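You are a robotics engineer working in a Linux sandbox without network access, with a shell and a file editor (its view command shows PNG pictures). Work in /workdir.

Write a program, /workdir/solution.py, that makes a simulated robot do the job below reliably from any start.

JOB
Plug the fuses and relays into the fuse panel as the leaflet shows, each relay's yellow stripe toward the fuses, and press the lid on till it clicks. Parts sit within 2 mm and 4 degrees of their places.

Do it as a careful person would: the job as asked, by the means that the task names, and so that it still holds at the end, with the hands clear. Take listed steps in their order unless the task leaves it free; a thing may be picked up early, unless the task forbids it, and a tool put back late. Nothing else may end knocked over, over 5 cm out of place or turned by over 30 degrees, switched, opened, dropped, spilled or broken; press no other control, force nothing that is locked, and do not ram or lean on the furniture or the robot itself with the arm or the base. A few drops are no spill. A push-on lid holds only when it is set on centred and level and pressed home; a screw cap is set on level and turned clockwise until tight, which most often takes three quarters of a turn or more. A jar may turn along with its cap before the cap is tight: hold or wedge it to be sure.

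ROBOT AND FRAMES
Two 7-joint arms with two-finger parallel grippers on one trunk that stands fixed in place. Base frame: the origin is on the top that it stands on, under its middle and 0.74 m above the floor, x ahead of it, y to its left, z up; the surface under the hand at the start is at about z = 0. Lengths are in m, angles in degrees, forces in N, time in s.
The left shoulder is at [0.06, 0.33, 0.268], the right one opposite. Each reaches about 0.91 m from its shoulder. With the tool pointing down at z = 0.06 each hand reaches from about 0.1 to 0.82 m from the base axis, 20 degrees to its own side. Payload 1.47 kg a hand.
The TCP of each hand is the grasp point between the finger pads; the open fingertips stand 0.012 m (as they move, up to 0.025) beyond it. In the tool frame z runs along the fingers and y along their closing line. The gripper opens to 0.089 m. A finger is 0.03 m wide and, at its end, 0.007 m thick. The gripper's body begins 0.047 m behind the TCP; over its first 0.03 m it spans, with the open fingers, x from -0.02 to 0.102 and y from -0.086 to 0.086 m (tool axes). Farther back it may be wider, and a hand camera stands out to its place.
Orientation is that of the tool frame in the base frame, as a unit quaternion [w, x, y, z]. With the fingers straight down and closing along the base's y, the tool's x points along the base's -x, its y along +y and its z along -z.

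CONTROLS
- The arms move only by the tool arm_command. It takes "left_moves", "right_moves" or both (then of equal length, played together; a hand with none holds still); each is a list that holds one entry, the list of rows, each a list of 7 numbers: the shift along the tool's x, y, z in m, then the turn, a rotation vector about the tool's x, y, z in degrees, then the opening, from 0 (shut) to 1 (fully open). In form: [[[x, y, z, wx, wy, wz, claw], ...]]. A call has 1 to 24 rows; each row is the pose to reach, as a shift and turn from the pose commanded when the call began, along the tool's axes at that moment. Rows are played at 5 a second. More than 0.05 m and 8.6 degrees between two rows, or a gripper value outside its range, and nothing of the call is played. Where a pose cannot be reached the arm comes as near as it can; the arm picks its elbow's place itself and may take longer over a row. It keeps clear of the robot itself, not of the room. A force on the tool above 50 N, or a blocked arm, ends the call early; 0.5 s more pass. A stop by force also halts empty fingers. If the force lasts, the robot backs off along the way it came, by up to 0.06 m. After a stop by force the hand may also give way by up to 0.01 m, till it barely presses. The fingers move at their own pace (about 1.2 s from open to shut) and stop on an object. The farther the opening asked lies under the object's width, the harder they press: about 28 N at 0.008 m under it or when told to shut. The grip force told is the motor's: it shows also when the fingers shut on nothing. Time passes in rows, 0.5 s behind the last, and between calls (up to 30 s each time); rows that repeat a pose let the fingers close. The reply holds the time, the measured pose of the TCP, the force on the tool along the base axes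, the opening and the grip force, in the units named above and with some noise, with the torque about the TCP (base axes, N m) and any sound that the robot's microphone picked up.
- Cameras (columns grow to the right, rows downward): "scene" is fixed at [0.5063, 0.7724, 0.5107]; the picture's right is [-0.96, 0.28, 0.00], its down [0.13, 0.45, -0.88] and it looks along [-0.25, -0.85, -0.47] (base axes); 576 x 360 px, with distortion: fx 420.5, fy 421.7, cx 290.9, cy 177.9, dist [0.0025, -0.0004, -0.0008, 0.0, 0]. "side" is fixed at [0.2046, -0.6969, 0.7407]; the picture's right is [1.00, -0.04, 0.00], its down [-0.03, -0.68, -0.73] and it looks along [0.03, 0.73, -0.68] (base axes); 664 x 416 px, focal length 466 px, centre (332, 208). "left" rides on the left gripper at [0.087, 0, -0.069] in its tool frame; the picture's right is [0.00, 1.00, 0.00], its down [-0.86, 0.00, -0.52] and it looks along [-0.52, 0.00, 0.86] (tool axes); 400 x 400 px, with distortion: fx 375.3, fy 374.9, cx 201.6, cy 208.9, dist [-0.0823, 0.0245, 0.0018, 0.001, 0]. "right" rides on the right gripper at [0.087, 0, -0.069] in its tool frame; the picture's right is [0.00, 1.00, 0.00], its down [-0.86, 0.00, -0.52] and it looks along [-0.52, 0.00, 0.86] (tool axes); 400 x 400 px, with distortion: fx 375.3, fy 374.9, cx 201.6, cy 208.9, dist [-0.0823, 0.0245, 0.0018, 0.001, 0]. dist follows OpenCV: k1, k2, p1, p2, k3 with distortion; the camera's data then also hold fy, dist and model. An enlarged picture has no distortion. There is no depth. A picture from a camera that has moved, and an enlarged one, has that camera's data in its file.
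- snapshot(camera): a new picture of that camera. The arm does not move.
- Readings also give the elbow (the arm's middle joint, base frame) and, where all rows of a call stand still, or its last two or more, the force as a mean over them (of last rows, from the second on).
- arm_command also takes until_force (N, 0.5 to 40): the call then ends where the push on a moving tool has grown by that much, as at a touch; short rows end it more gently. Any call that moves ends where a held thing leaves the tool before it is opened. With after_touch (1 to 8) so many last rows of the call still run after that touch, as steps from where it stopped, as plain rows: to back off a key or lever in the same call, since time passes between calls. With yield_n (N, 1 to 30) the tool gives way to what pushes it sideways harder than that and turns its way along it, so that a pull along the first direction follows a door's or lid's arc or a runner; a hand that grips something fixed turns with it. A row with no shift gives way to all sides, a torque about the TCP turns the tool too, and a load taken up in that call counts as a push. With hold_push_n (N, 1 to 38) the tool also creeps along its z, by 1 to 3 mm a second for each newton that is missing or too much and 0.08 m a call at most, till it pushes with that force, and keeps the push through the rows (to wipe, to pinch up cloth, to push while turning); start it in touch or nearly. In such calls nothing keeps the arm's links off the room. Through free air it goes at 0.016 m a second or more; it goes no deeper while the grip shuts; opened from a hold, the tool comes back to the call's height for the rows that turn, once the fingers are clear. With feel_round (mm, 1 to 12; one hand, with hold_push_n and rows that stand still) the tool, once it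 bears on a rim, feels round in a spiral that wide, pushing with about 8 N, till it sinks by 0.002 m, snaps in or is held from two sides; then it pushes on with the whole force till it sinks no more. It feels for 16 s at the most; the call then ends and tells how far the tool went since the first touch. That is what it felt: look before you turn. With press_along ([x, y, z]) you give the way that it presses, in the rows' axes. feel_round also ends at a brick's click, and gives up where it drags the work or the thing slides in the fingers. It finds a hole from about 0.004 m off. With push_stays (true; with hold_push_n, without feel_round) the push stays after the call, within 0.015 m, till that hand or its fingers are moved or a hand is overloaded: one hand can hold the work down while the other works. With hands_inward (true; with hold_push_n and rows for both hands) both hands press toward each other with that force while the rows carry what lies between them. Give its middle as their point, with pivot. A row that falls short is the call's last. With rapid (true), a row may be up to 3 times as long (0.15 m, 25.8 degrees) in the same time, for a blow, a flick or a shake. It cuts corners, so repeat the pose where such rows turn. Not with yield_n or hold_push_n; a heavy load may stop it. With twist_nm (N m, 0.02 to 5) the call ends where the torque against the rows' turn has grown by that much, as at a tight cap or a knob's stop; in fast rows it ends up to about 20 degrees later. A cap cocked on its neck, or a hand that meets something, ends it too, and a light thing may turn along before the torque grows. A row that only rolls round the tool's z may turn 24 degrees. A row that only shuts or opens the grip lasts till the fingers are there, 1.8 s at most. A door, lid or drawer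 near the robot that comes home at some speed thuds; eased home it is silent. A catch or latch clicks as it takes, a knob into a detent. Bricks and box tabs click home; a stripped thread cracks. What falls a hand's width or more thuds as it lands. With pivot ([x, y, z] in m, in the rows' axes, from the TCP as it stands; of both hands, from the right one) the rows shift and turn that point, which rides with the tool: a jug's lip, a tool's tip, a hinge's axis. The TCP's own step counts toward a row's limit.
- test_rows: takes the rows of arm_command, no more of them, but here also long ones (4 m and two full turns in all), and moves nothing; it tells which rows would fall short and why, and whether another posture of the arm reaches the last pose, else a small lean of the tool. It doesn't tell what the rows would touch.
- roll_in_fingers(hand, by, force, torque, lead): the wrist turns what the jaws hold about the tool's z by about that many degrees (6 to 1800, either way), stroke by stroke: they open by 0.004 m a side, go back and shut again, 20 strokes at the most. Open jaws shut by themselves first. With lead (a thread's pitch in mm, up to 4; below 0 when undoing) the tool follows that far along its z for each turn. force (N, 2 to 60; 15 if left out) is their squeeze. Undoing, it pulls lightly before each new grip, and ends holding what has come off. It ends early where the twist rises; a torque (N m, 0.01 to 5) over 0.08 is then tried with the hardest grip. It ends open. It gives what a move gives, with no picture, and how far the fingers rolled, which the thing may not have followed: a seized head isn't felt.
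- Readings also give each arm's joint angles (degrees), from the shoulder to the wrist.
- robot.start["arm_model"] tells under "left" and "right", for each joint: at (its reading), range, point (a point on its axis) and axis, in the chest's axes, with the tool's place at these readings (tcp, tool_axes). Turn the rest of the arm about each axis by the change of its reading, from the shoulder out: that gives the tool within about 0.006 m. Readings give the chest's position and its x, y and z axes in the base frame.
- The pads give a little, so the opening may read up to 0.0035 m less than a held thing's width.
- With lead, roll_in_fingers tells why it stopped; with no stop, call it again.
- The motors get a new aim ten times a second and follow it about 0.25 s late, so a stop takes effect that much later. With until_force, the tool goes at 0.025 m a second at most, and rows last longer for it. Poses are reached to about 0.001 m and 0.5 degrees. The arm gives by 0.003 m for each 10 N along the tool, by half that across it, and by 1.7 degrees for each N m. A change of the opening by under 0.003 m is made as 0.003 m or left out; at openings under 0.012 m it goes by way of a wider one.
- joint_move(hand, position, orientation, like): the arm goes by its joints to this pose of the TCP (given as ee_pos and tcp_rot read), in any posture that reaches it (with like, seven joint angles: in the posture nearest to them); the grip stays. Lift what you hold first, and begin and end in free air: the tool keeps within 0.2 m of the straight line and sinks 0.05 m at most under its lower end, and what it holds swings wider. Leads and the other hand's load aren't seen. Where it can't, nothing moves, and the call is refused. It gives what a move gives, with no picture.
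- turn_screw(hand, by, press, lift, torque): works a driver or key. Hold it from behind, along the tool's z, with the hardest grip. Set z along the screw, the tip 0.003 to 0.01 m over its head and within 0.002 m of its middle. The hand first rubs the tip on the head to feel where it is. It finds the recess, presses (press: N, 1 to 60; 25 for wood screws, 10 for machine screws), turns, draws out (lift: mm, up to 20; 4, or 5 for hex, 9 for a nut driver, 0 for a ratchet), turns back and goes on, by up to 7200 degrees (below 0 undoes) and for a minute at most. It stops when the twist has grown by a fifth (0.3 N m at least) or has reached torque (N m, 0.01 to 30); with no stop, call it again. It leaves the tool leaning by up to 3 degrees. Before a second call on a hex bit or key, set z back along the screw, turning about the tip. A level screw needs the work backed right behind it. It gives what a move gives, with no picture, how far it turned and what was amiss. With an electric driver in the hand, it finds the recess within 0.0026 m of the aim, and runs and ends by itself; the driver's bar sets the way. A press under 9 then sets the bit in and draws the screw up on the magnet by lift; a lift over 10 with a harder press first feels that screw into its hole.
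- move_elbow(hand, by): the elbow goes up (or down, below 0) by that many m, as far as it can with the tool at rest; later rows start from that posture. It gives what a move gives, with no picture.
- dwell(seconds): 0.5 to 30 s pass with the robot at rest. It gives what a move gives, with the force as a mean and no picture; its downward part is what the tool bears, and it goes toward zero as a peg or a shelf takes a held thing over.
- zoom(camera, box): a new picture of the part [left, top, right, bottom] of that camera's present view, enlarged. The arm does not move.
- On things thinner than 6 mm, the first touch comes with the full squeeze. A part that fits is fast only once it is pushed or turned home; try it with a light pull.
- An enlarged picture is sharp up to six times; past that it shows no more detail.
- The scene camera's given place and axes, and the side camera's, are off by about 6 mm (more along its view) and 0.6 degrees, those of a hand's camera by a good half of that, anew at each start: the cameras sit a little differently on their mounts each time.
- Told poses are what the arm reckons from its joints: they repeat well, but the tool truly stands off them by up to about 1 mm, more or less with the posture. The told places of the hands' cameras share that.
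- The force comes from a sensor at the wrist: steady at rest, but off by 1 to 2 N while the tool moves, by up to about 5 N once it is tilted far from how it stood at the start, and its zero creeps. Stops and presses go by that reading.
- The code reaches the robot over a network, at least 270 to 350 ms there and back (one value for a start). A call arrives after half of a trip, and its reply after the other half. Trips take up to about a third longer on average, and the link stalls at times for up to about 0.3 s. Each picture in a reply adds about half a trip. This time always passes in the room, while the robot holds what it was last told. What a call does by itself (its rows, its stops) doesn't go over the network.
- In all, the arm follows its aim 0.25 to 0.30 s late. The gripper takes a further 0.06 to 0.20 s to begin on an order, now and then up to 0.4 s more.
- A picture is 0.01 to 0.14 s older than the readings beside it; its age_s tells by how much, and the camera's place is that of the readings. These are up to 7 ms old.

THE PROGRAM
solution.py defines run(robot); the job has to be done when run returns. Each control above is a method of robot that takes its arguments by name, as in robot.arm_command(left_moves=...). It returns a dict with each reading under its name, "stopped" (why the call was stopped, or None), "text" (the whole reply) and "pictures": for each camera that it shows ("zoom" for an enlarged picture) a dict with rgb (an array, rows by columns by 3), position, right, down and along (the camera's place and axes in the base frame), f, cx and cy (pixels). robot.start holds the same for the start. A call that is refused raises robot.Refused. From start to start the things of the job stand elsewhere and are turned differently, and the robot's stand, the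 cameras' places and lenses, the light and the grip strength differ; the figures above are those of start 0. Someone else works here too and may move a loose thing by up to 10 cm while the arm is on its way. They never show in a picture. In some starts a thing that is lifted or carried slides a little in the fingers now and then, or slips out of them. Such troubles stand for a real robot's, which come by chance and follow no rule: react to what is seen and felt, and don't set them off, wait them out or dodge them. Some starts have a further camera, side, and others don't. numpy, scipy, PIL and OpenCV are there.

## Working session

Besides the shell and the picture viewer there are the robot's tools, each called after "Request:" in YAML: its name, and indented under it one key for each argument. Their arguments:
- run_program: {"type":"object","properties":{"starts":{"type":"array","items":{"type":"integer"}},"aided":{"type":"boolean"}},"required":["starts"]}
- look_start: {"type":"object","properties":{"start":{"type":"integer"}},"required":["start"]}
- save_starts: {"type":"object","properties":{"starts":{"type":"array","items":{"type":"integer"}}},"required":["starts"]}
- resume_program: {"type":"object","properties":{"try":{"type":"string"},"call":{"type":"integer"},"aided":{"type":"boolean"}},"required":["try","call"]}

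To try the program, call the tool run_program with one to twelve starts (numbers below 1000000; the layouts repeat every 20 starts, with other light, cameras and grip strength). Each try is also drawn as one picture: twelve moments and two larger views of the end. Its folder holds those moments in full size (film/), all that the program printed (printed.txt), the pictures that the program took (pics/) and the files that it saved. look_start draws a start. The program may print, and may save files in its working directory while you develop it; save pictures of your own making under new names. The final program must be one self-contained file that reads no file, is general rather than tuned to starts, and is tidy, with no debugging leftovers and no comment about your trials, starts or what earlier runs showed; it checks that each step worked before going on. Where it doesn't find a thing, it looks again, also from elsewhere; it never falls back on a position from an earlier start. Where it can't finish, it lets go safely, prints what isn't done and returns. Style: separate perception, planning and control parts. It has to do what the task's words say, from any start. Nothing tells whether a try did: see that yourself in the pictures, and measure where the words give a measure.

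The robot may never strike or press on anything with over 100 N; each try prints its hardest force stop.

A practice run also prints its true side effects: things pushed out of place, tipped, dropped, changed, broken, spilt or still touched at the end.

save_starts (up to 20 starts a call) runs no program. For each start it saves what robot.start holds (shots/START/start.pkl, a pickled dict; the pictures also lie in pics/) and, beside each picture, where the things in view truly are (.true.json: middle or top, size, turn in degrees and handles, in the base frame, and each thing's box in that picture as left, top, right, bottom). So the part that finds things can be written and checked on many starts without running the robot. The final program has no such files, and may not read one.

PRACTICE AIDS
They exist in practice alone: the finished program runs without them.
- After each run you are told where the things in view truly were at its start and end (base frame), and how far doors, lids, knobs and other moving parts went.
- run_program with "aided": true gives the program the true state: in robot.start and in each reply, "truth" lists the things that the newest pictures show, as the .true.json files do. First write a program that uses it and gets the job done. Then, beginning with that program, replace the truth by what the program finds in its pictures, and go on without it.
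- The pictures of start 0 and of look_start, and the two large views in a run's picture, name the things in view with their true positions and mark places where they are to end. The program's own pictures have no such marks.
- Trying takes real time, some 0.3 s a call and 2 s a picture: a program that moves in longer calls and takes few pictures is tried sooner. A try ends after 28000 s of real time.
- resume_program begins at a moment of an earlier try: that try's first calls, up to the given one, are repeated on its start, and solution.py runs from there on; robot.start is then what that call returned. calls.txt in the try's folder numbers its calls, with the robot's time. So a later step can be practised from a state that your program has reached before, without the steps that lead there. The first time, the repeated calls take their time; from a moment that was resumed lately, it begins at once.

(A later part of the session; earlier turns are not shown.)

```bash
cd /workdir && cat src/30_view.py src/32_panel.py src/34_fit.py
```

```text
# --------------------------------------------------------------------------------------------------
# Perception: cameras
# --------------------------------------------------------------------------------------------------


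class View:
    """One picture with the pose and the lens of its camera."""

    def __init__(self, picture, world=np.eye(4), mount=np.eye(4)):
        axes = np.array([picture["right"], picture["down"], picture["along"]]).T
        self.told = pose_of(Rotation.from_matrix(axes).as_matrix(), picture["position"])
        self.pose = world @ self.told @ mount
        self.rgb = picture["rgb"]
        self.focal = np.array([picture["f"], picture.get("fy", picture["f"])])
        self.centre = np.array([picture["cx"], picture["cy"]]) - 0.5
        self.distortion = np.array(picture.get("dist", np.zeros(5)), float)
        self.size = np.array(self.rgb.shape[1::-1])
        self.blockers = []

    @property
    def eye(self):
        return self.pose[:3, 3]

    def project(self, points):
        local = (np.asarray(points) - self.eye) @ self.pose[:3, :3]
        flat = np.clip(local[..., :2] / np.maximum(local[..., 2:], MM), -1.5, 1.5)
        if self.distortion.any():
            k1, k2, p1, p2, k3 = self.distortion
            x, y = flat[..., 0], flat[..., 1]
            r = x * x + y * y
            swell = 1 + r * (k1 + r * (k2 + r * k3))
            flat = np.stack([x * swell + 2 * p1 * x * y + p2 * (r + 2 * x * x),
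                             y * swell + 2 * p2 * x * y + p1 * (r + 2 * y * y)], -1)
        return flat * self.focal + self.centre

    def rays(self, pixels):
        lens = np.array([[self.focal[0], 0, self.centre[0]], [0, self.focal[1], self.centre[1]],
                         [0, 0, 1]])
        flat = cv2.undistortPoints(np.array(pixels, float).reshape(-1, 1, 2), lens, self.distortion)
        return np.c_[flat[:, 0], np.ones(len(flat))] @ self.pose[:3, :3].T

    def at_height(self, pixels, height):
        """Where the rays through the pixels meet a level plane."""
        rays = self.rays(pixels)
        return self.eye + rays * ((height - self.eye[2]) / rays[:, 2:])

    def pixels_per_metre(self, point):
        return self.focal[0] / ((point - self.eye) @ self.pose[:3, 2])

    def frames(self, points, border=2):
        pixels = self.project(points)
        return ((pixels > border) & (pixels < self.size - 1 - border)).all(-1)

    def shows(self, points):
        """Which points are in the picture and not behind anything known."""
        shown = self.frames(points)
        for blocker in self.blockers:
            shown &= ~blocker.hides(self.eye, points)
        return shown

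    def sample(self, points, image=None):
        """The picture's values at a two-dimensional array of points."""
        return read_pixels(self.rgb if image is None else image, self.project(points))

    def grey(self):
        return cv2.cvtColor(self.rgb, cv2.COLOR_RGB2GRAY).astype(np.float32)


def read_pixels(image, pixels):
    return cv2.remap(image, pixels.astype(np.float32), None, cv2.INTER_LINEAR,
                     borderMode=cv2.BORDER_REPLICATE)


def blur(image, sigma):
    return cv2.GaussianBlur(image, (0, 0), sigma)


def plane_grid(pose, reach_x, reach_y, pitch):
    """Points on the x-y plane of a pose, with its origin in the very middle."""
    nx, ny = round(reach_x / pitch), round(reach_y / pitch)
    return apply(pose, grid(np.arange(-nx, nx + 1) * pitch, np.arange(-ny, ny + 1) * pitch, [0])[:, :, 0])


def peak_of(scores):
    """The highest score and its offset from the middle of the array, finer than one cell."""
    index = np.array(np.unravel_index(scores.argmax(), scores.shape))
    offset = index - (np.array(scores.shape) - 1) / 2
    for axis, unit in enumerate(np.eye(2, dtype=int)):
        if 0 < index[axis] < scores.shape[axis] - 1:
            before, at, after = (scores[tuple(index + k * unit)] for k in (-1, 0, 1))
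            offset[axis] += (before - after) / (2 * (before - 2 * at + after) - 1e-9)
    return scores.max(), offset

# --------------------------------------------------------------------------------------------------
# Perception: the panel and the calibration of the hand cameras
# --------------------------------------------------------------------------------------------------


def draw_frames(points, slots, line):
    """How the white frames of the slots look at points of the panel's top."""
    drawing = np.zeros(points.shape[:2], np.float32)
    for slot in slots:
        off = (abs(points[..., :2] - slot[:2]) - slot[2:] / 2).max(-1)
        drawing += np.exp(-(off / line) ** 2)
    return drawing


def match_panel(view, guesses, reach):
    """The pose near one of the guesses at which the pattern of slots fits best, and how well."""
    grey = np.log(view.grey() + 10)
    pattern = draw_frames(plane_grid(np.eye(4), 0.040, 0.086, MM), SLOTS, 1.1 * MM)
    pattern -= blur(pattern, 3)
    best = (-1, None)
    for guess in guesses:
        top = view.sample(plane_grid(guess, 0.040 + reach, 0.086 + reach, MM), grey)
        lines = np.tanh((top - blur(top, 3)) / 0.15)
        score, offset = peak_of(cv2.matchTemplate(lines, pattern, cv2.TM_CCORR))
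        score /= abs(pattern).sum()
        if score > best[0]:
            best = (score, guess @ shift(np.r_[offset * MM, 0]))
    return best


def find_panel(view):
    """The panel's rough pose from a picture taken high above it, or None."""
    guesses = [upright(np.r_[view.eye[:2], PANEL_HEIGHT + depth * MM], yaw)
               for depth in range(-21, 22, 7) for yaw in range(-24, 25, 2)]
    score, panel = match_panel(view, guesses, 0.17)
    return placed(panel, np.r_[panel[:2, 3], PANEL_HEIGHT]) if score > 0.3 else None


def match_slots(view, panel, reach=2 * MM, pitch=0.2 * MM):
    """The slots that are seen near their expected places: their numbers and pixels."""
    grey = view.grey()
    numbers, pixels = [], []
    for number, slot in enumerate(SLOTS):
        place = panel @ shift(np.r_[slot[:2], 0])
        half = slot[2:] / 2 + 1.4 * MM
        if not view.shows(Box(np.r_[2 * half, 0], pose=place).corners()).all():
            continue
        pattern = draw_frames(plane_grid(np.eye(4), *half, pitch), [slot * [0, 0, 1, 1]], 0.6 * MM)
        patch = view.sample(plane_grid(place, *(half + reach), pitch), grey)
        score, offset = peak_of(cv2.matchTemplate(patch, pattern, cv2.TM_CCOEFF_NORMED))
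        if score > 0.5 and abs(offset * pitch).max() < reach - pitch:
            numbers.append(number)
            pixels.append(view.project(apply(place, np.r_[offset * pitch, 0])))
    return np.array(numbers, int), np.array(pixels)


def fit_mount(sightings, panel):
    """How a hand camera truly sits on its mount, and where its arm reckons the panel to be.

    A sighting is a view with the numbers and pixels of its slots. The misfit is in metres.
    """
    def unpack(x):
        return step_pose(x[:6]), panel @ upright(x[6:9], x[9])

    def misfit(x):
        mount, fitted = unpack(x)
        rows = []
        for view, numbers, pixels in sightings:
            view.pose = view.told @ mount
            slots = apply(fitted, SLOTS[numbers, :3] * [1, 1, 0])
            rows.append((view.project(slots) - pixels) / view.pixels_per_metre(fitted[:3, 3]))
        return np.concatenate(rows).ravel()

    scale = np.array([MM] * 3 + [0.2] * 3 + [MM] * 3 + [0.2])
    fit = least_squares(misfit, np.zeros(10), x_scale=scale, loss="soft_l1", f_scale=0.3 * MM)
    return (*unpack(fit.x), np.sqrt(np.mean(fit.fun ** 2)))


def calibrate(views, panel):
    """A camera's mount and the panel's pose from several close views of it, or None."""
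    sightings = []
    for view in views:
        guesses = [shift(depth * MM * view.pose[:3, 2]) @ panel @ turn(Z, yaw)
                   for depth in range(-24, 25, 4) for yaw in range(-3, 4)]
        sightings.append((view, *match_slots(view, match_panel(view, guesses, 0.025)[1])))
    for _ in range(2):
        sightings = [sighting for sighting in sightings if len(sighting[1]) > 0.6 * len(SLOTS)]
        if len(sightings) < 4:
            return None
        mount, panel, misfit = fit_mount(sightings, panel)
        for view in views:
            view.pose = view.told @ mount
        sightings = [(view, *match_slots(view, panel)) for view in views]
    return (mount, panel) if misfit < 0.5 * MM else None
# --------------------------------------------------------------------------------------------------
# Perception: fitting the edges of a known shape to pictures
# --------------------------------------------------------------------------------------------------

DIRECTIONS = 8
OPPONENT = np.array([[0.25, 0.25, 0.25], [0.7, -0.7, 0], [0.35, 0.35, -0.7]], np.float32)


def tones_of(view):
    """The picture in lightness and two hues, scaled so that hue counts for more than shadows."""
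    return np.log(view.rgb.astype(np.float32) + 20) @ OPPONENT.T


class EdgePicture:
    """A view prepared for finding edges near a place."""

    def __init__(self, view, place):
        self.view = view
        self.per_mm = view.pixels_per_metre(np.asarray(place)) * MM
        tones = blur(tones_of(view), max(0.7, 0.25 * self.per_mm))
        self.slopes = [slope * self.per_mm for slope in np.gradient(tones, axis=(1, 0))]
        self.faint = 0.03 + 1.5 * np.median(length(self.slopes[0], axis=-1))

    def clearness(self, slope):
        """From 0 for no edge to 1 for a clear one."""
        return slope ** 2 / (slope ** 2 + (2 * self.faint) ** 2)

    def evidence(self, reach):
        """For each direction, how clear the best edge within reach of each pixel is."""
        size = 2 * round(reach / MM * self.per_mm) + 1
        disc = cv2.getStructuringElement(cv2.MORPH_ELLIPSE, (size, size))
        across = [length(np.cos(a) * self.slopes[1] - np.sin(a) * self.slopes[0], axis=-1)
                  for a in np.arange(DIRECTIONS) * np.pi / DIRECTIONS]
        maps = [np.maximum(across[k] - 1.5 * across[k - DIRECTIONS // 2], 0) for k in range(DIRECTIONS)]
        return np.array([blur(cv2.dilate(self.clearness(m), disc), size / 4) for m in maps])

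    def profiles(self, points, tangents, normals, offsets):
        """How steeply the picture changes across edges, at offsets from each of their points."""
        lines = points[:, None] + offsets[:, None] * normals[:, None]
        pixels = self.view.project(lines)
        along = self.view.project(points + MM * tangents) - self.view.project(points)
        along /= length(along, axis=1, keepdims=True) + 1e-9
        du, dv = (read_pixels(slope, pixels) for slope in self.slopes)
        cos, sin = along[:, 0, None, None], along[:, 1, None, None]
        return np.maximum(length(cos * dv - sin * du, axis=-1)
                          - 1.5 * length(cos * du + sin * dv, axis=-1), 0)


class Outline:
    """The edges of some boxes as rows of points. Of a thin box only the silhouette counts."""

    def __init__(self, boxes, spacing=2 * MM):
        self.boxes = boxes
        rows = []
        for box in boxes:
            axes = box.pose[:3, :3].T
            for k, one, other in itertools.product(range(3), (-1, 1), (-1, 1)):
                i, j = (k + 1) % 3, (k + 2) % 3
                count = min(int(2 * box.half[k] / spacing), 30)
                for along in (np.arange(count) + 0.5 - count / 2) / (count + 0.5) * 2 * box.half[k]:
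                    point = (box.pose[:3, 3] + along * axes[k] + one * box.half[i] * axes[i]
                             + other * box.half[j] * axes[j])
                    rows.append([*point, *axes[k], *one * axes[i], *other * axes[j],
                                 0.3 * (box.half.min() > MM)])
        rows = np.array(rows)
        self.points, self.tangents, self.crease_weight = rows[:, :3], rows[:, 3:6], rows[:, 12]
        self.faces = rows[:, 6:12].reshape(-1, 2, 3)

    def turned_to(self, view, pose):
        """The edge points that face a camera: places, tangents, normals in the picture, weights."""
        eye = apply(inverse(pose), view.eye)
        sight = eye - self.points
        facing = np.einsum("nkd,nd->nk", self.faces, sight) > 0
        weights = np.where(facing.all(1), self.crease_weight, facing.any(1))
        keep = np.flatnonzero(weights)
        for box in self.boxes:
            keep = keep[~box.hides(eye, self.points[keep])]
        normals = np.cross(self.tangents[keep], sight[keep]) / length(sight[keep], axis=1)[:, None]
        foreshortening = length(normals, axis=1) + 1e-9
        rotation = pose[:3, :3].T
        return (apply(pose, self.points[keep]), self.tangents[keep] @ rotation,
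                normals @ rotation / foreshortening[:, None], weights[keep] * foreshortening)

    def seen(self, view, pose):
        """The same, without what lies out of the picture or behind other things."""
        edges = self.turned_to(view, pose)
        shown = view.shows(edges[0])
        return [column[shown] for column in edges]


def search(outline, pictures, poses, offsets, count):
    """The best few of the given poses, each moved by the offset that suits it best."""
    evidence = [picture.evidence(1.2 * MM) for picture in pictures]
    found = []
    for pose in poses:
        scores = np.zeros(len(offsets))
        for picture, maps in zip(pictures, evidence):
            view = picture.view
            points, tangents, _, weights = outline.turned_to(view, pose)
            pixels = view.project(points)
            along = view.project(points + MM * tangents) - pixels
            bins = np.round(np.arctan2(along[:, 1], along[:, 0]) / np.pi * DIRECTIONS).astype(int)
            middle = points.mean(0)
            moved = pixels + (view.project(middle + offsets) - view.project(middle))[:, None]
            moved = np.clip(moved + 0.5, 0, view.size - 1).astype(int)
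            scores += maps[bins % DIRECTIONS, moved[..., 1], moved[..., 0]] @ weights / weights.sum()
        found.append((scores.max(), shift(offsets[scores.argmax()]) @ pose))
    return [pose for _, pose in sorted(found, key=lambda entry: -entry[0])[:count]]


def refine(outline, pictures, pose, slack, windows=(2, 1.5, 1.2, 0.9, 0.7, 0.5, 0.5)):
    """Draw a pose onto the edges in the pictures.

    The slack tells how far it may plausibly move along and about its own axes.
    """
    start = pose
    for window in windows:
        offsets = np.linspace(-2.5, 2.5, 31) * window * MM
        stiffness = np.diag(1 / np.square(slack))
        pull = stiffness @ -step_between(start, pose)
        for picture in pictures:
            points, tangents, normals, weights = outline.seen(picture.view, pose)
            if not len(points):
                continue
            slopes = picture.profiles(points, tangents, normals, offsets)
            nearness = np.exp(-0.5 * (offsets / (window * MM)) ** 2)
            votes = (slopes * nearness ** 0.5) ** 4 + 1e-12
            gaps = votes @ offsets / votes.sum(1)
            weights = weights * picture.clearness((slopes * nearness).max(1)) / (0.8 * MM) ** 2
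            weights /= 1 + (gaps / (window * MM)) ** 2
            ways = normals @ pose[:3, :3]
            rows = np.c_[ways, np.radians(np.cross(apply(inverse(pose), points), ways))]
            stiffness += rows.T @ (rows * weights[:, None])
            pull += rows.T @ (weights * gaps)
        pose = pose @ step_pose(np.linalg.solve(stiffness, pull))
    return pose


def agreement(outline, picture, pose):
    """The share of the outline that the picture bears out, and the share of it that is in view."""
    points, tangents, normals, weights = outline.seen(picture.view, pose)
    if not len(points):
        return 0.0, 0.0
    slopes = picture.profiles(points, tangents, normals, np.linspace(-0.4, 0.4, 5) * MM)
    whole = outline.turned_to(picture.view, pose)[3].sum()
    return picture.clearness(slopes.max(1)) @ weights / weights.sum(), weights.sum() / whole
```

```bash
cd /workdir && cat src/36_parts.py src/37_fixtures.py src/40_scene.py src/50_kinematics.py src/52_assign.py
```

```text
# --------------------------------------------------------------------------------------------------
# Perception: the loose parts
# --------------------------------------------------------------------------------------------------


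@dataclass
class Patch:
    """An evenly coloured, roughly oblong area of a picture."""
    strength: float
    pixel: np.ndarray
    sides: np.ndarray
    heading: np.ndarray


def find_patches(view, height, short, long):
    """Patches that stand out from the table and whose sides lie in two ranges, strongest first."""
    scale = view.pixels_per_metre(view.at_height([view.centre], height)[0])
    tones = blur(tones_of(view), 0.8)
    slope = length(np.concatenate(np.gradient(tones, axis=(0, 1)), -1), axis=-1)
    table = np.median(tones.reshape(-1, 3), axis=0)
    patches = []
    for level in np.geomspace(0.2, 0.015, 12):
        _, labels, stats, middles = cv2.connectedComponentsWithStats(
            (slope < level).astype(np.uint8), connectivity=4)
        areas = stats[:, 4] / scale ** 2
        for label in np.flatnonzero((areas > 110 * MM ** 2) & (areas < short[1] * long[1])):
            left, top, width, tall, _ = stats[label]
            window = np.s_[top:top + tall, left:left + width]
            inside = labels[window] == label
            corners = cv2.boxPoints(cv2.minAreaRect(np.argwhere(inside.T)))
            edges = sorted(np.diff(corners[:3], axis=0), key=length)
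            sides = (length(edges, axis=1) + 1) / scale
            fullness = areas[label] / sides.prod()
            if fullness > 0.62 and short[0] < sides[0] < short[1] and long[0] < sides[1] < long[1]:
                contrast = length((np.median(tones[window][inside], axis=0) - table) * [0.4, 1, 1])
                patches.append(Patch(min(contrast, 0.4) * level ** 0.5 * fullness, middles[label],
                                     sides, edges[1]))
    kept = []
    for patch in sorted(patches, key=lambda patch: -patch.strength):
        if all(length(patch.pixel - other.pixel) > 0.016 * scale for other in kept):
            kept.append(patch)
    return kept


OUTLINES = {kind: Outline(kind.boxes) for kind in (FUSE, RELAY)}
# How far a thing may be off a guess, along and about x, y and z.
LOOSE = np.array([5 * MM] * 3 + [8] * 3)
STANDING = np.array([5 * MM, 5 * MM, 0.5 * MM, 0.2, 0.2, 5])
GRIPPED = np.array([3 * MM, 0.8 * MM, 3 * MM, 1, 6, 1])


def own_slack(slack, pose):
    """The same slack in the axes of a pose."""
    return np.sqrt(np.square(slack).reshape(2, 3) @ pose[:3, :3] ** 2).ravel()


def rate_part(kind, pictures, pose):
    """How well the pictures bear a part out; what is hidden counts a little against it."""
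    rates, shares = np.array([agreement(OUTLINES[kind], picture, pose) for picture in pictures]).T
    return rates @ shares / max(shares.sum(), 0.7)


def fit_part(views, place, kinds, reach=0.016):
    """The part that rests near a place, in any way: how well it fits, its kind and its pose."""
    pictures = [EdgePicture(view, place) for view in views]
    offsets = level_offsets(reach, 2 * MM, (0, 4 * MM))
    slack = LOOSE if len(views) > 1 else LOOSE * [1, 1, 1, 0.5, 0.5, 0.5]
    fits = []
    for kind in kinds:
        poses = [kind.resting(rest, place, yaw) for rest, span in kind.rests for yaw in range(0, span, 10)]
        for rough in search(OUTLINES[kind], pictures, poses, offsets, 4):
            for roll in range(0, 360 if kind is RELAY else 1, 90):
                pose = refine(OUTLINES[kind], pictures, rough @ turn(Z, roll), slack)
                fits.append((rate_part(kind, pictures, pose), kind, pose))
    return max(fits, key=lambda fit: fit[0])


def refit_part(views, kind, pose, level):
    """A closer fit near a known pose, on the table if it is level: how well it fits and the pose."""
    middle = apply(pose, kind.middle)
    pictures = [EdgePicture(view, middle) for view in views]
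    pose = kind.levelled(pose) if level else pose
    slack = own_slack(STANDING if level else LOOSE / 6, pose)
    turned = [about(middle, turn(Z, yaw)) @ pose for yaw in range(-9, 10, 3)]
    fits = [refine(OUTLINES[kind], pictures, rough, slack) for rough in
            [pose, *search(OUTLINES[kind], pictures, turned, level_offsets(8 * MM, MM), 2)]]
    return max(((rate_part(kind, pictures, fit), fit) for fit in fits), key=lambda entry: entry[0])


def fit_held(views, kind, tcp, in_hand):
    """How a part sits in a hand, in which it may have slid: how well that fits and the pose."""
    pictures = [EdgePicture(view, apply(tcp @ in_hand, kind.middle)) for view in views]
    middle = apply(in_hand, kind.middle)
    turned = [tcp @ about(middle, turn(Y, angle)) @ in_hand for angle in range(-24, 25, 4)]
    offsets = level_offsets(0.010, MM) @ tcp[:3, [0, 2, 1]].T
    fits = [refine(OUTLINES[kind], pictures, rough, own_slack(GRIPPED, in_hand)) for rough in
            [tcp @ in_hand, *search(OUTLINES[kind], pictures, turned, offsets, 3)]]
    return max(((rate_part(kind, pictures, fit), inverse(tcp) @ fit) for fit in fits),
               key=lambda entry: entry[0])


def face_points(pose, reach_x, reach_y):
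    return plane_grid(pose, reach_x, reach_y, MM).reshape(-1, 3)


def colour_at(view, points, percentile=50):
    return np.percentile(view.sample(points[None])[0], percentile, axis=0)


def sample_colour(view, kind, pose):
    """The colour of a part's upper face and the brightness of the table round it, or None."""
    body = kind.body.moved(pose)
    axis = abs(pose[2, :3]).argmax()
    local = grid(*[[np.sign(pose[2, k]) * half] if k == axis else np.linspace(-1, 1, 9) * (half - 2 * MM)
                   for k, half in enumerate(body.half)])
    face = apply(body.pose, local.reshape(-1, 3))
    ring = level_offsets(0.039, 3 * MM) + body.pose[:3, 3] * [1, 1, 0]
    ring = ring[view.shows(ring) & (body.distance(ring) > 8 * MM) & ~body.hides(view.eye, ring)]
    if view.shows(face).mean() < 0.9 or len(ring) < 30:
        return None
    return colour_at(view, face), colour_at(view, ring, 65)[1]


def find_stripe(view, pose):
    """A relay's pose, turned about its pins so that the stripe is on its -x side, or None."""
    turned = [pose @ turn(Z, roll) for roll in range(0, 360, 90)]
    yellow = []
    for guess in turned:
        points = face_points(guess @ shift((-0.0098, 0, -RELAY.size[2])), MM, 0.004)
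        red, green, blue = colour_at(view, points) + 20
        yellow.append(np.log(min(red, green) / blue))
    second, first = np.sort(yellow)[-2:]
    return turned[np.argmax(yellow)] if first - second > 0.15 else None
# --------------------------------------------------------------------------------------------------
# Perception: the trays, the lid and the leaflet
# --------------------------------------------------------------------------------------------------

TRAY_OUTLINE = Outline([TRAY], 4 * MM)
HANDLE_OUTLINE = Outline([LID_HANDLE])
LID_OUTLINE = Outline([LID_HANDLE, Box((*PANEL_SIZE, 0.0002), (0, 0, 0.044))])


def fit_tray(view, guess):
    pictures = [EdgePicture(view, guess[:3, 3])]
    rough = search(TRAY_OUTLINE, pictures, [guess], level_offsets(0.02, 2 * MM), 1)[0]
    return refine(TRAY_OUTLINE, pictures, rough, STANDING)


def guess_lids(view):
    """Rough poses of the lid for all patches that are shaped like its handle."""
    height = LID_HANDLE.top
    guesses = []
    for patch in find_patches(view, height, (0.005, 0.019), (0.044, 0.064)):
        middle, end = view.at_height([patch.pixel, patch.pixel + patch.heading / 2], height)
        guesses.append(upright(middle * [1, 1, 0], bearing_of(end - middle) % 180 - 90))
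    return guesses


def fit_lid(views, guess, slack=STANDING):
    """The lid's pose near a guess, and how well its handle and its top are borne out."""
    pictures = [EdgePicture(view, apply(guess, 0.05 * Z)) for view in views]
    turned = [guess @ turn(Z, yaw) for yaw in range(-6, 7)]
    fits = [refine(LID_OUTLINE, pictures, rough, slack)
            for rough in search(LID_OUTLINE, pictures, turned, level_offsets(8 * MM, MM), 3)]
    scores = [np.mean([agreement(LID_OUTLINE, picture, fit)[0] for picture in pictures]) for fit in fits]
    return fits[np.argmax(scores)], max(scores)


def find_leaflet(view):
    """The leaflet's pose, found by the white margin along its lower edge and sides, or None."""
    white = blur(np.log(view.rgb.min(-1).astype(np.float32) + 20), 1)
    half = LEAFLET_SIZE[1] / 2
    rim = np.array([(0, y, 0, -1, 0, 0) for y in np.linspace(-half + 0.01, half - 0.01, 24)]
                   + [(x, side * half, 0, 0, side, 0) for x in np.linspace(0.01, 0.12, 8) for side in (-1, 1)])
    best = upright((0.52, 0, 0.002), 0)
    for reach_x, reach_y, reach_yaw, pitch in ((0.15, 0.3, 21, 0.008), (0.012, 0.012, 3, 0.002)):
        offsets = grid(np.arange(-reach_x, reach_x, pitch), np.arange(-reach_y, reach_y, pitch), [0])
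        offsets = offsets.reshape(-1, 1, 3)
        found = []
        for yaw in np.arange(-reach_yaw, reach_yaw + 0.1, pitch * 250):
            foot = best @ turn(Z, yaw)
            inner, outer = (apply(foot @ LEAFLET_SLANT, rim[:, :3] + way * (pitch / 2 + 2 * MM) * rim[:, 3:])
                            + offsets for way in (-1, 1))
            steps = np.clip(view.sample(inner, white) - view.sample(outer, white), -0.6, 0.6)
            scores = (steps * view.frames(outer)).mean(1)
            found.append((scores.max(), shift(offsets[scores.argmax(), 0]) @ foot))
        score, best = max(found, key=lambda entry: entry[0])
    return best @ LEAFLET_SLANT if score > 0.25 else None


def find_plan(view, place, reach, pitch):
    """The drawing of the panel from above on the leaflet: its pose and its scale, or None."""
    points = plane_grid(place, *reach, pitch)
    grey = view.sample(points, view.grey())
    size = round(0.06 / pitch)
    paper = cv2.morphologyEx(grey, cv2.MORPH_CLOSE, np.ones((size, size)))
    dark = ((grey < 0.75 * paper) & view.frames(points)).astype(np.uint8)
    contours = cv2.findContours(dark, cv2.RETR_LIST, cv2.CHAIN_APPROX_SIMPLE)[0]
    for contour in contours:
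        if cv2.contourArea(contour) < (0.03 / pitch) ** 2:
            cv2.fillPoly(dark, [contour], 1)
    size = round(0.008 / pitch) * 2 + 1
    dark = cv2.morphologyEx(dark, cv2.MORPH_OPEN, np.ones((size, size)))
    found = []
    for contour in cv2.findContours(dark, cv2.RETR_EXTERNAL, cv2.CHAIN_APPROX_SIMPLE)[0]:
        corner, sides = np.reshape(cv2.boundingRect(contour), (2, 2))[:, ::-1]
        scales = sides * pitch / PANEL_SIZE
        fullness = cv2.contourArea(contour) / np.prod(sides - 1)
        if fullness > 0.92 and scales.min() > 0.3 and abs(scales[0] / scales[1] - 1) < 0.1:
            middle = (corner + (sides - 1) / 2 - (np.array(grey.shape) - 1) / 2) * pitch
            found.append((fullness, place @ shift(np.r_[middle, 0]), np.r_[scales, 1]))
    return max(found, key=lambda entry: entry[0])[1:] if found else None


def read_plan(view, plan, scales):
    """The colour that the plan shows in each socket, or None if its swatches are not even."""
    colours = {}
    for name, place in SOCKETS.items():
        reach = (0.008, 0.0015) if name[0] == "F" else (0.005, 0.008)
        swatch = plane_grid(shift(place + 0.003 * X * (name[0] == "R")), *reach, 0.5 * MM)
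        values = view.sample(apply(plan, swatch * scales)).reshape(-1, 3)
        colours[name] = np.median(values, axis=0)
        if np.percentile(abs(values - colours[name]).max(1), 70) > 25:
            return None
    return colours

# --------------------------------------------------------------------------------------------------
# Perception: what is known of the scene
# --------------------------------------------------------------------------------------------------


@dataclass(eq=False)
class Part:
    """A fuse or a relay: level if it rests on the table alone, known if its pose is sure."""
    kind: Kind
    pose: np.ndarray
    samples: list = field(default_factory=list)
    level: bool = False
    known: bool = False

    @property
    def middle(self):
        return apply(self.pose, self.kind.middle)

    def boxes(self):
        return [box.moved(self.pose) for box in self.kind.boxes]

    def corners(self):
        return apply(self.pose, self.kind.corners)

    def note_colour(self, view):
        sample = sample_colour(view, self.kind, self.pose)
        if sample is not None:
            self.samples.append(sample)


@dataclass
class Scene:
    panel: np.ndarray = None
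    lid: np.ndarray = None
    leaflet: np.ndarray = None
    trays: list = field(default_factory=list)
    plan: dict = field(default_factory=dict)
    loose: list = field(default_factory=list)
    seated: dict = field(default_factory=dict)

    def socket(self, name):
        """The pose of a part that is pressed home."""
        return self.panel @ shift(SOCKETS[name]) @ PINS_DOWN

    def supports(self):
        """All that a part could come to lie on."""
        boxes = [TRAY.moved(tray) for tray in self.trays]
        boxes += [part.kind.body.moved(part.pose) for part in self.seated.values()]
        if self.panel is not None:
            boxes += [box.moved(self.panel) for box in PANEL_BOXES]
        if self.lid is not None:
            boxes += [LID_SHELL.moved(self.lid), LID_HANDLE.moved(self.lid)]
        return boxes

    def tall_things(self):
        return ROBOT_BODY + ([] if self.leaflet is None else [LEAFLET_STAND.moved(self.leaflet)])

    def fixtures(self):
        return self.supports() + self.tall_things()

    def obstacles(self, but=None):
        return self.fixtures() + [box for part in self.loose if part is not but for box in part.boxes()]

    def could_lean(self, part):
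        """Whether a part lies so close to something that it need not rest on the table alone."""
        return clearance(self.obstacles(but=part), apply(part.pose, part.kind.surface)) < 4 * MM

    def missing(self, kind):
        """How many parts of a kind are neither seated nor known to lie about."""
        known = [*self.loose, *self.seated.values()]
        return sum(name[0] == kind.letter for name in SOCKETS) - sum(part.kind is kind for part in known)

    def is_complete(self):
        return self.lid is not None and not self.missing(FUSE) and not self.missing(RELAY)

    def accounts_for(self, place):
        """Whether a known part is at a place."""
        return any(length((part.middle - place)[:2]) < 0.022 for part in [*self.loose, *self.seated.values()])

    def floor_under(self, place):
        return max([0] + [box.top for box in self.supports()
                          if 0.01 < box.top < place[2] and box.distance(np.r_[place[:2], box.top]) < MM])

    def ground_at(self, view, pixel):
        """The place under a part that shows at a pixel: on the table or on top of something."""
        for box in sorted(self.supports(), key=lambda box: -box.top):
            place = view.at_height([pixel], box.top + 0.012)[0] - 0.012 * Z
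            if box.top > 0.01 and box.distance(place - MM * Z) < 0:
                return place
        return view.at_height([pixel], 0.015)[0] * [1, 1, 0]

# --------------------------------------------------------------------------------------------------
# Planning: postures
# --------------------------------------------------------------------------------------------------


class Kinematics:
    """An arm's joint chain, used to choose postures with the elbow up and no joint at its end."""

    def __init__(self, start, side):
        model = start["arm_model"][side]
        chest = pose_of(np.array(start["chest axes"]).T, start["chest position"])
        self.zero = np.array(model["at"])
        self.low, self.high = np.array(model["range"]).T
        self.points = apply(chest, model["point"])
        self.axes = np.array(model["axis"]) @ chest[:3, :3].T
        self.axes /= length(self.axes, axis=1, keepdims=True)
        tool = Rotation.from_matrix(np.array(model["tool_axes"]).T).as_matrix()
        self.tool = chest @ pose_of(tool, model["tcp"])
        self.shoulder = self.points[0]

    def forward(self, joints):
        """The tool's pose, and a point and the direction of each joint's axis."""
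        turns = Rotation.from_rotvec(self.axes * np.radians(joints - self.zero)[:, None])
        pose, points, axes = np.eye(4), np.empty((7, 3)), np.empty((7, 3))
        for k, rotation in enumerate(turns.as_matrix()):
            points[k], axes[k] = apply(pose, self.points[k]), pose[:3, :3] @ self.axes[k]
            pose = pose @ pose_of(rotation, self.points[k] - rotation @ self.points[k])
        return pose @ self.tool, points, axes

    def converge(self, target, joints, swivel):
        liked = np.array([0, 0, swivel, 0, 0, 0, 0])
        weight = np.array([0, 0, 0.3, 0, 0.09, 0, 0])
        for count in range(40):
            tool, points, axes = self.forward(joints)
            twist = Rotation.from_matrix(target[:3, :3] @ tool[:3, :3].T).as_rotvec()
            error = np.r_[target[:3, 3] - tool[:3, 3], 0.3 * twist]
            jacobian = np.vstack([np.cross(axes, tool[:3, 3] - points).T, 0.3 * axes.T])
            undo = jacobian.T @ inverse(jacobian @ jacobian.T + 1e-4 * np.eye(6))
            change = undo @ error
            if count < 32:
                change += (np.eye(7) - undo @ jacobian) @ (weight * np.radians(liked - joints))
            joints = joints + np.degrees(change) / max(1, abs(change).max() / 0.4)
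        joints[6] = (joints[6] + 180) % 360 - 180
        return joints if length(error) < MM else None

    def solve(self, target):
        """Joint angles that reach the pose, or None."""
        bearing = bearing_of(apply(target, -0.25 * Z) - self.shoulder)
        roll = 180 + self.axes[0, 2] * (bearing - yaw_of(target @ TOOL_DOWN))
        seed = np.array([self.axes[0, 2] * bearing, 0, 0, 110, 0, 80, roll])
        for swivel in (0, 40, -40):
            joints = self.converge(target, seed, swivel)
            if joints is None:
                break
            if np.minimum(joints - self.low, self.high - joints).min() > 4 and abs(joints[4]) < 100:
                return joints
        return None
# --------------------------------------------------------------------------------------------------
# Planning: which part goes into which socket
# --------------------------------------------------------------------------------------------------

UNKNOWN_COLOUR = (np.full(3, 128), 100)


def colour_traits(rgb, light):
    """Hue (as a direction), saturation, and the logarithms of chroma and lightness."""
    red, green, blue = rgb
    hue = np.array([red - (green + blue) / 2, 0.866 * (green - blue)])
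    chroma = np.ptp(rgb)
    return np.r_[hue / (length(hue) + 1e-6), chroma / (max(rgb) + 1),
                 np.log([chroma + 12, max(rgb) + 5]) - 0.6 * np.log(light + 5)]


def colour_costs(swatches, parts):
    """How unlike each swatch and each part are. Both sets are judged against their own mean."""
    wanted = np.array([colour_traits(rgb, 0) for rgb in swatches])
    seen = np.array([np.median([colour_traits(*sample) for sample in part.samples or [UNKNOWN_COLOUR]], axis=0)
                     for part in parts])
    for traits in (wanted, seen):
        traits[:, 3:] -= traits[:, 3:].mean(0)
    apart = (wanted[:, None] - seen) ** 2
    vivid = np.clip(wanted[:, 2:3] / 0.5, 0, 1) ** 4
    hue = 12 * np.log1p(apart[..., :2].sum(-1) * vivid / 0.8 ** 2)
    return hue + apart[..., 2:] @ (1 / np.square([0.25, 0.45, 0.3]))


def choose_part(scene, socket):
    """The loose part for a socket, its closest rival, and by how much it is the better choice."""
    names = [name for name in SOCKETS if name[0] == socket[0]]
    parts = [part for part in [*scene.loose, *scene.seated.values()] if part.kind.letter == socket[0]]
    costs = colour_costs([scene.plan[name] for name in names], parts)
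    rows = [k for k, name in enumerate(names) if name not in scene.seated]
    costs = costs[rows][:, :len(rows)]
    row = rows.index(names.index(socket))
    totals = []
    for column in range(len(rows)):
        rest = np.delete(np.delete(costs, row, 0), column, 1)
        totals.append(costs[row, column] + rest[linear_sum_assignment(rest)].sum())
    order = np.argsort(totals)
    if len(order) == 1:
        return parts[0], None, np.inf
    return parts[order[0]], parts[order[1]], totals[order[1]] - totals[order[0]]
```

```bash
cd /workdir && cat src/54_grasps.py src/56_views.py; ls runs | tail -8; ls runs/012_start17 | head -20
```

```text
# --------------------------------------------------------------------------------------------------
# Planning: grasps
# --------------------------------------------------------------------------------------------------

CRUISING_HEIGHT = 0.18
FLOOR_GAP = 1.5 * MM
LEAST_ROOM = 1.0 * MM
# The share of a part's body that the giving hand covers; the rest is for the taking hand.
GIVER_SHARE = 0.43


@dataclass
class Grasp:
    """Where a thing is in the tool's frame. With a shove, the shut fingers stand beside it to push it."""
    in_hand: np.ndarray
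    width: float
    opening: float
    cost: float = 0.0
    shove: np.ndarray = field(default_factory=lambda: np.zeros(3))

    def tcp_for(self, pose):
        return pose @ inverse(self.in_hand)


def hand_at(tcp, opening):
    return apply(tcp, hand_points(round(opening / MM)))


def drawn_back(tcp):
    """The pose drawn back along the fingers, up to the height at which the hands travel."""
    return tcp @ shift(Z * min(0, (CRUISING_HEIGHT - tcp[2, 3]) / min(tcp[2, 2], -0.4)))


def room_to_reach(obstacles, tcp, opening):
    """The room that a hand has on its way in to a pose."""
    room = 0.01
    for back in (0, 0.012, 0.04, 0.1, 0.16):
        if room >= LEAST_ROOM:
            room = clearance(obstacles, hand_at(tcp @ shift(-back * Z), opening), room)
    return room


def grasp_at(part, tool, along, lift, play):
    """A grasp with the tool so turned, off the part's middle by along, its tips lift over the floor."""
    local = apply(inverse(tool), part.corners())
    width = np.ptp(local[:, 1])
    middle = apply(inverse(tool), part.middle)
    tcp = tool @ shift((middle[0] + along, local[:, 1].min() + width / 2, middle[2]))
    tips = [(x, side * (width / 2 + play + 7 * MM), finger_reach(width))
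            for x in (-PAD_HALF_WIDTH, PAD_HALF_WIDTH) for side in (-1, 1)]
    floor = max(part.corners()[:, 2].min(), 0) + FLOOR_GAP + lift
    tcp = tcp @ shift(Z * (floor - apply(tcp, tips)[:, 2].min()) / tool[2, 2])
    return Grasp(inverse(tcp) @ part.pose, width, width + 2 * play, cost=0.002 / play)


def pad_contact(kind, grasp):
    """How many points of a part's surface come to lie against the worse of the two pads."""
    x, y, z = apply(grasp.in_hand, kind.surface).T
    between = (abs(x) < PAD_HALF_WIDTH - MM) & (z < finger_reach(grasp.width) - 2 * MM)
    return min((between & (side * y > grasp.width / 2 - 3 * MM)).sum() for side in (-1, 1))


def ranked(scene, part, families):
    """The best grasp with enough room from each family, the best first."""
    near = [thing for thing in scene.obstacles(but=part)
            if thing.distance(part.middle) < 0.1 + 2 * thing.top]
    chosen = []
    for family in families:
        rated = []
        for grasp in sorted(family, key=lambda grasp: grasp.cost):
            if rated and grasp.cost >= min(other.cost for other in rated):
                break
            room = min(room_to_reach(near, shift(share * grasp.shove) @ grasp.tcp_for(part.pose), grasp.opening)
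                       for share in np.linspace(0, 1, 1 + int(length(grasp.shove) / 0.012)))
            if room >= LEAST_ROOM:
                grasp.cost += max(0, 4 - room / MM)
                rated.append(grasp)
        chosen += sorted(rated, key=lambda grasp: grasp.cost)[:1]
    return sorted(chosen, key=lambda grasp: grasp.cost)


def giving_grasps(scene, part):
    """Grasps of a flat-lying part from above that leave its head free for the other hand."""
    kind, axes = part.kind, part.pose[:3, :3]
    tilt, up = min(((angle_between(axes @ side, Z), axes @ side) for side in kind.sides_up()),
                   key=lambda entry: entry[0])
    if tilt > 5:
        return []
    along = PAD_HALF_WIDTH + (0.5 - GIVER_SHARE) * kind.size[2]
    lifts = (0,) if kind is FUSE else (4 * MM, 9 * MM)
    return ranked(scene, part, [[grasp_at(part, frame(axes[:, 2], -up), along, lift, play)
                                 for lift in lifts for play in (6.5 * MM, 3.5 * MM)]])


def shifting_grasps(scene, part):
    """Grasps of any sort that are good enough to take a part to a freer place."""
    def family(tool, cost):
        for along, lift, play in itertools.product((0, -7 * MM, 7 * MM, -14 * MM, 14 * MM),
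                                                   (0, 4 * MM, 9 * MM), (6 * MM, 3 * MM)):
            grasp = grasp_at(part, tool, along, lift, play)
            contact = pad_contact(part.kind, grasp)
            if contact >= 6:
                grasp.cost += cost + 10 / contact + abs(along) / 0.02
                yield grasp

    families = []
    for axis in part.pose[:3, :3].T:
        slope = 90 - angle_between(axis, Z)
        if abs(slope) > 50:
            continue
        for way, skew, tilt, lean in itertools.product((1, -1), (0, -15, 15, -30, 30), range(-45, 46, 15),
                                                       {0, round(np.clip(slope, -30, 30) / 6) * 6}):
            tool = (turn(Z, bearing_of(way * axis) - 90 + skew) @ turn(X, way * lean) @ turn(Y, tilt)
                    @ TOOL_DOWN)
            families.append(family(tool, angle_between(tool[:3, 1], way * axis) / 10 + abs(tilt) / 20))
    return ranked(scene, part, families)


def shoves(scene, part):
    """Ways of pushing a part out of a tight place with shut fingers."""
    def family(tool, shove, cost):
        ahead = shove / length(shove)
        hand = hand_at(tool, 0)
        low = hand[:, 2].min()
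        tip = np.r_[hand[hand[:, 2] < low + 4 * MM, :2].mean(0), low - FLOOR_GAP]
        for aside in np.array([0, -5, 5, -10, 10]) * MM:
            place = np.r_[part.middle[:2], max(surface[:, 2].min(), 0)] + aside * np.cross(Z, ahead) - tip
            while clearance(part.boxes(), hand + place) < 3 * MM:
                place -= 2 * MM * ahead
            yield Grasp(inverse(placed(tool, place)) @ part.pose, 0, 0, cost + abs(aside) / 0.012, shove)

    surface = apply(part.pose, part.kind.surface)
    obstacles = scene.obstacles(but=part)
    families = []
    for heading, far in itertools.product(range(0, 360, 15), (0.04, 0.07)):
        shove = apply(turn(Z, heading), far * X)
        passing = min(clearance(obstacles, surface + share * shove + MM * Z) for share in (0.25, 0.5, 0.75, 1))
        if passing > 0 and (part.middle + shove)[0] > min(0.06, part.middle[0]):
            cost = far / 0.05 - room_on_table(obstacles, part.middle + shove) / (5 * MM)
            families += [family(turn(Z, heading + yaw) @ turn(Y, tilt) @ TOOL_DOWN, shove, cost + abs(tilt) / 20)
                         for yaw in range(0, 360, 90) for tilt in (0, -30, 30)]
    return ranked(scene, part, families)


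def room_on_table(obstacles, spots):
    """How free places are; a tall thing counts as nearer than it is."""
    return np.minimum(0.06, np.min([thing.distance(spots) - min(thing.top, 0.16) / 2 for thing in obstacles], 0))


def laying_tilt(kind, grasp):
    """How to tilt the tool so that the part in it lies flat, or topples so after a short drop."""
    options = []
    for side, limit in itertools.product(kind.sides_up(), (60, 45, 30)):
        up = grasp.in_hand[:3, :3] @ side
        tool = TOOL_DOWN @ turn_toward(up, -Z, limit)
        low = apply(tool @ grasp.in_hand, kind.corners)[:, 2].min()
        drop = max(0, low - hand_at(tool, grasp.opening)[:, 2].min() + FLOOR_GAP)
        origin = np.r_[-apply(tool @ grasp.in_hand, kind.middle)[:2], drop - low]
        options.append((drop / MM + angle_between(tool[:3, :3] @ up, Z) / 2, placed(tool, origin)))
    return min(options, key=lambda option: option[0])[1]


def free_spots(obstacles, near):
    """Places on the table with room all round for a hand, the best first."""
    spots = grid(np.arange(0.14, 0.47, 0.025), np.arange(-0.425, 0.43, 0.025), [0]).reshape(-1, 3)
    room = room_on_table(obstacles, spots)
    return [spots[k] for k in np.argsort(length(spots - near, axis=1) - 8 * room) if room[k] > 0.025]


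def laying_poses(scene, part, grasp, shoulder):
    """Poses of the tool that lay a held part on a free spot, its pins across the arm's reach."""
    tool = laying_tilt(part.kind, grasp)
    pins = bearing_of((tool @ grasp.in_hand)[:3, 2])
    obstacles = scene.obstacles(but=part)
    for spot in free_spots(obstacles, part.middle):
        for across in (90, -90, 135, -135, 45, -45):
            tcp = upright(spot, bearing_of(spot - shoulder) + across - pins) @ tool
            if room_to_reach(obstacles, tcp, grasp.opening) > 8 * MM:
                yield tcp


def lid_grasps():
    tool = shift((0, 0, 0.071)) @ TOOL_DOWN
    return [Grasp(inverse(turn(Z, yaw) @ tool), 2 * LID_HANDLE.half[0], 0.034) for yaw in (90, -90)]


def giving_pose(sign):
    """Where a hand holds a part out, with the head up and toward the other arm."""
    return frame((sign * Y - Z) / 2 ** 0.5, (-sign * Y - Z) / 2 ** 0.5, (0.30, 0, CRUISING_HEIGHT))


def taking_pose(giver, middle):
    """Where the other hand takes the part, its fingertips just short of the giver's pads."""
    origin = apply(giver, (-PAD_HALF_WIDTH - 1.5 * MM - finger_reach(0), *middle[1:]))
    return frame(-np.sign(giver[0, 1]) * giver[:3, 1], giver[:3, 0], origin)


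def is_takeable(kind, in_hand):
    """Whether a part sits in the giving hand straight enough, and with enough of its head free."""
    head = apply(in_hand, -kind.size[2] * Z)
    return angle_between(in_hand[:3, 2], X) < 18 and head[0] < -PAD_HALF_WIDTH - 7 * MM
# --------------------------------------------------------------------------------------------------
# Planning: where to look from
# --------------------------------------------------------------------------------------------------

SURVEY_SPOTS = [np.array([x, sign * y, 0]) for sign in (-1, 1)
                for x, y in ((0.44, 0.1), (0.44, 0.36), (0.18, 0.42), (0.18, 0.1))]


def in_work_area(place):
    return -0.04 < place[0] < 0.66 and abs(place[1]) < 0.62


def looking_at(target, distance, heading, slant):
    """A camera's pose; it looks toward the heading, by the slant away from straight down."""
    return upright(target, heading) @ turn(Y, -slant) @ frame(Y, -Z) @ shift(-distance * Z)


def around(place, reach):
    return Box((2 * reach, 2 * reach, 0.02), place).corners()


def overhead_views(spot):
    return [looking_at(spot, 0.46, heading, 0) for heading in (0, 30, -30, 180)]


def slanted_views(spot, heading):
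    return [looking_at(spot, 0.42, heading + more, 25) for more in (0, 35, -35, 70, -70)]


def calibration_views(panel, swing):
    return [looking_at(panel[:3, 3], distance, heading + swing, slant) for distance, heading, slant in
            ((0.22, 0, 0), (0.2, 0, 31), (0.25, 0, 50), (0.22, 90, 31), (0.22, 180, 31), (0.22, -90, 31))]


def watching_views(panel, sign):
    """Views from an arm's own side on what the other hand holds over the panel."""
    return [looking_at(panel[:3, 3], 0.42, yaw_of(panel) - sign * heading, slant)
            for slant in (58, 45) for heading in (90, 110, 125)]


def close_views(scene, part, earlier=None):
    """Views of a part, first those that show most of it and differ enough from an earlier one."""
    points = apply(part.pose, part.kind.surface[::7]) + 2 * MM * Z
    things = scene.obstacles(but=part)
    rated = []
    for heading, slant in itertools.product(range(0, 360, 30), (12, 32)):
        camera = looking_at(part.middle, 0.32, heading, slant)
        hidden = np.any([thing.hides(camera[:3, 3], points) for thing in things], 0).mean()
        apart = 90 if earlier is None else angle_between(camera[:3, 2], earlier.pose[:3, 2])
        rated.append((hidden + max(0, 1 - apart / 50) - slant / 1000, camera))
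    return [camera for _, camera in sorted(rated, key=lambda entry: entry[0])]
011_start34
011_start35
011_start39
012_start10
012_start17
012_start6
013_start10
014_start10
calls.txt
film
film.png
log.pkl
pics
printed.txt
solution.py
trace.txt
```

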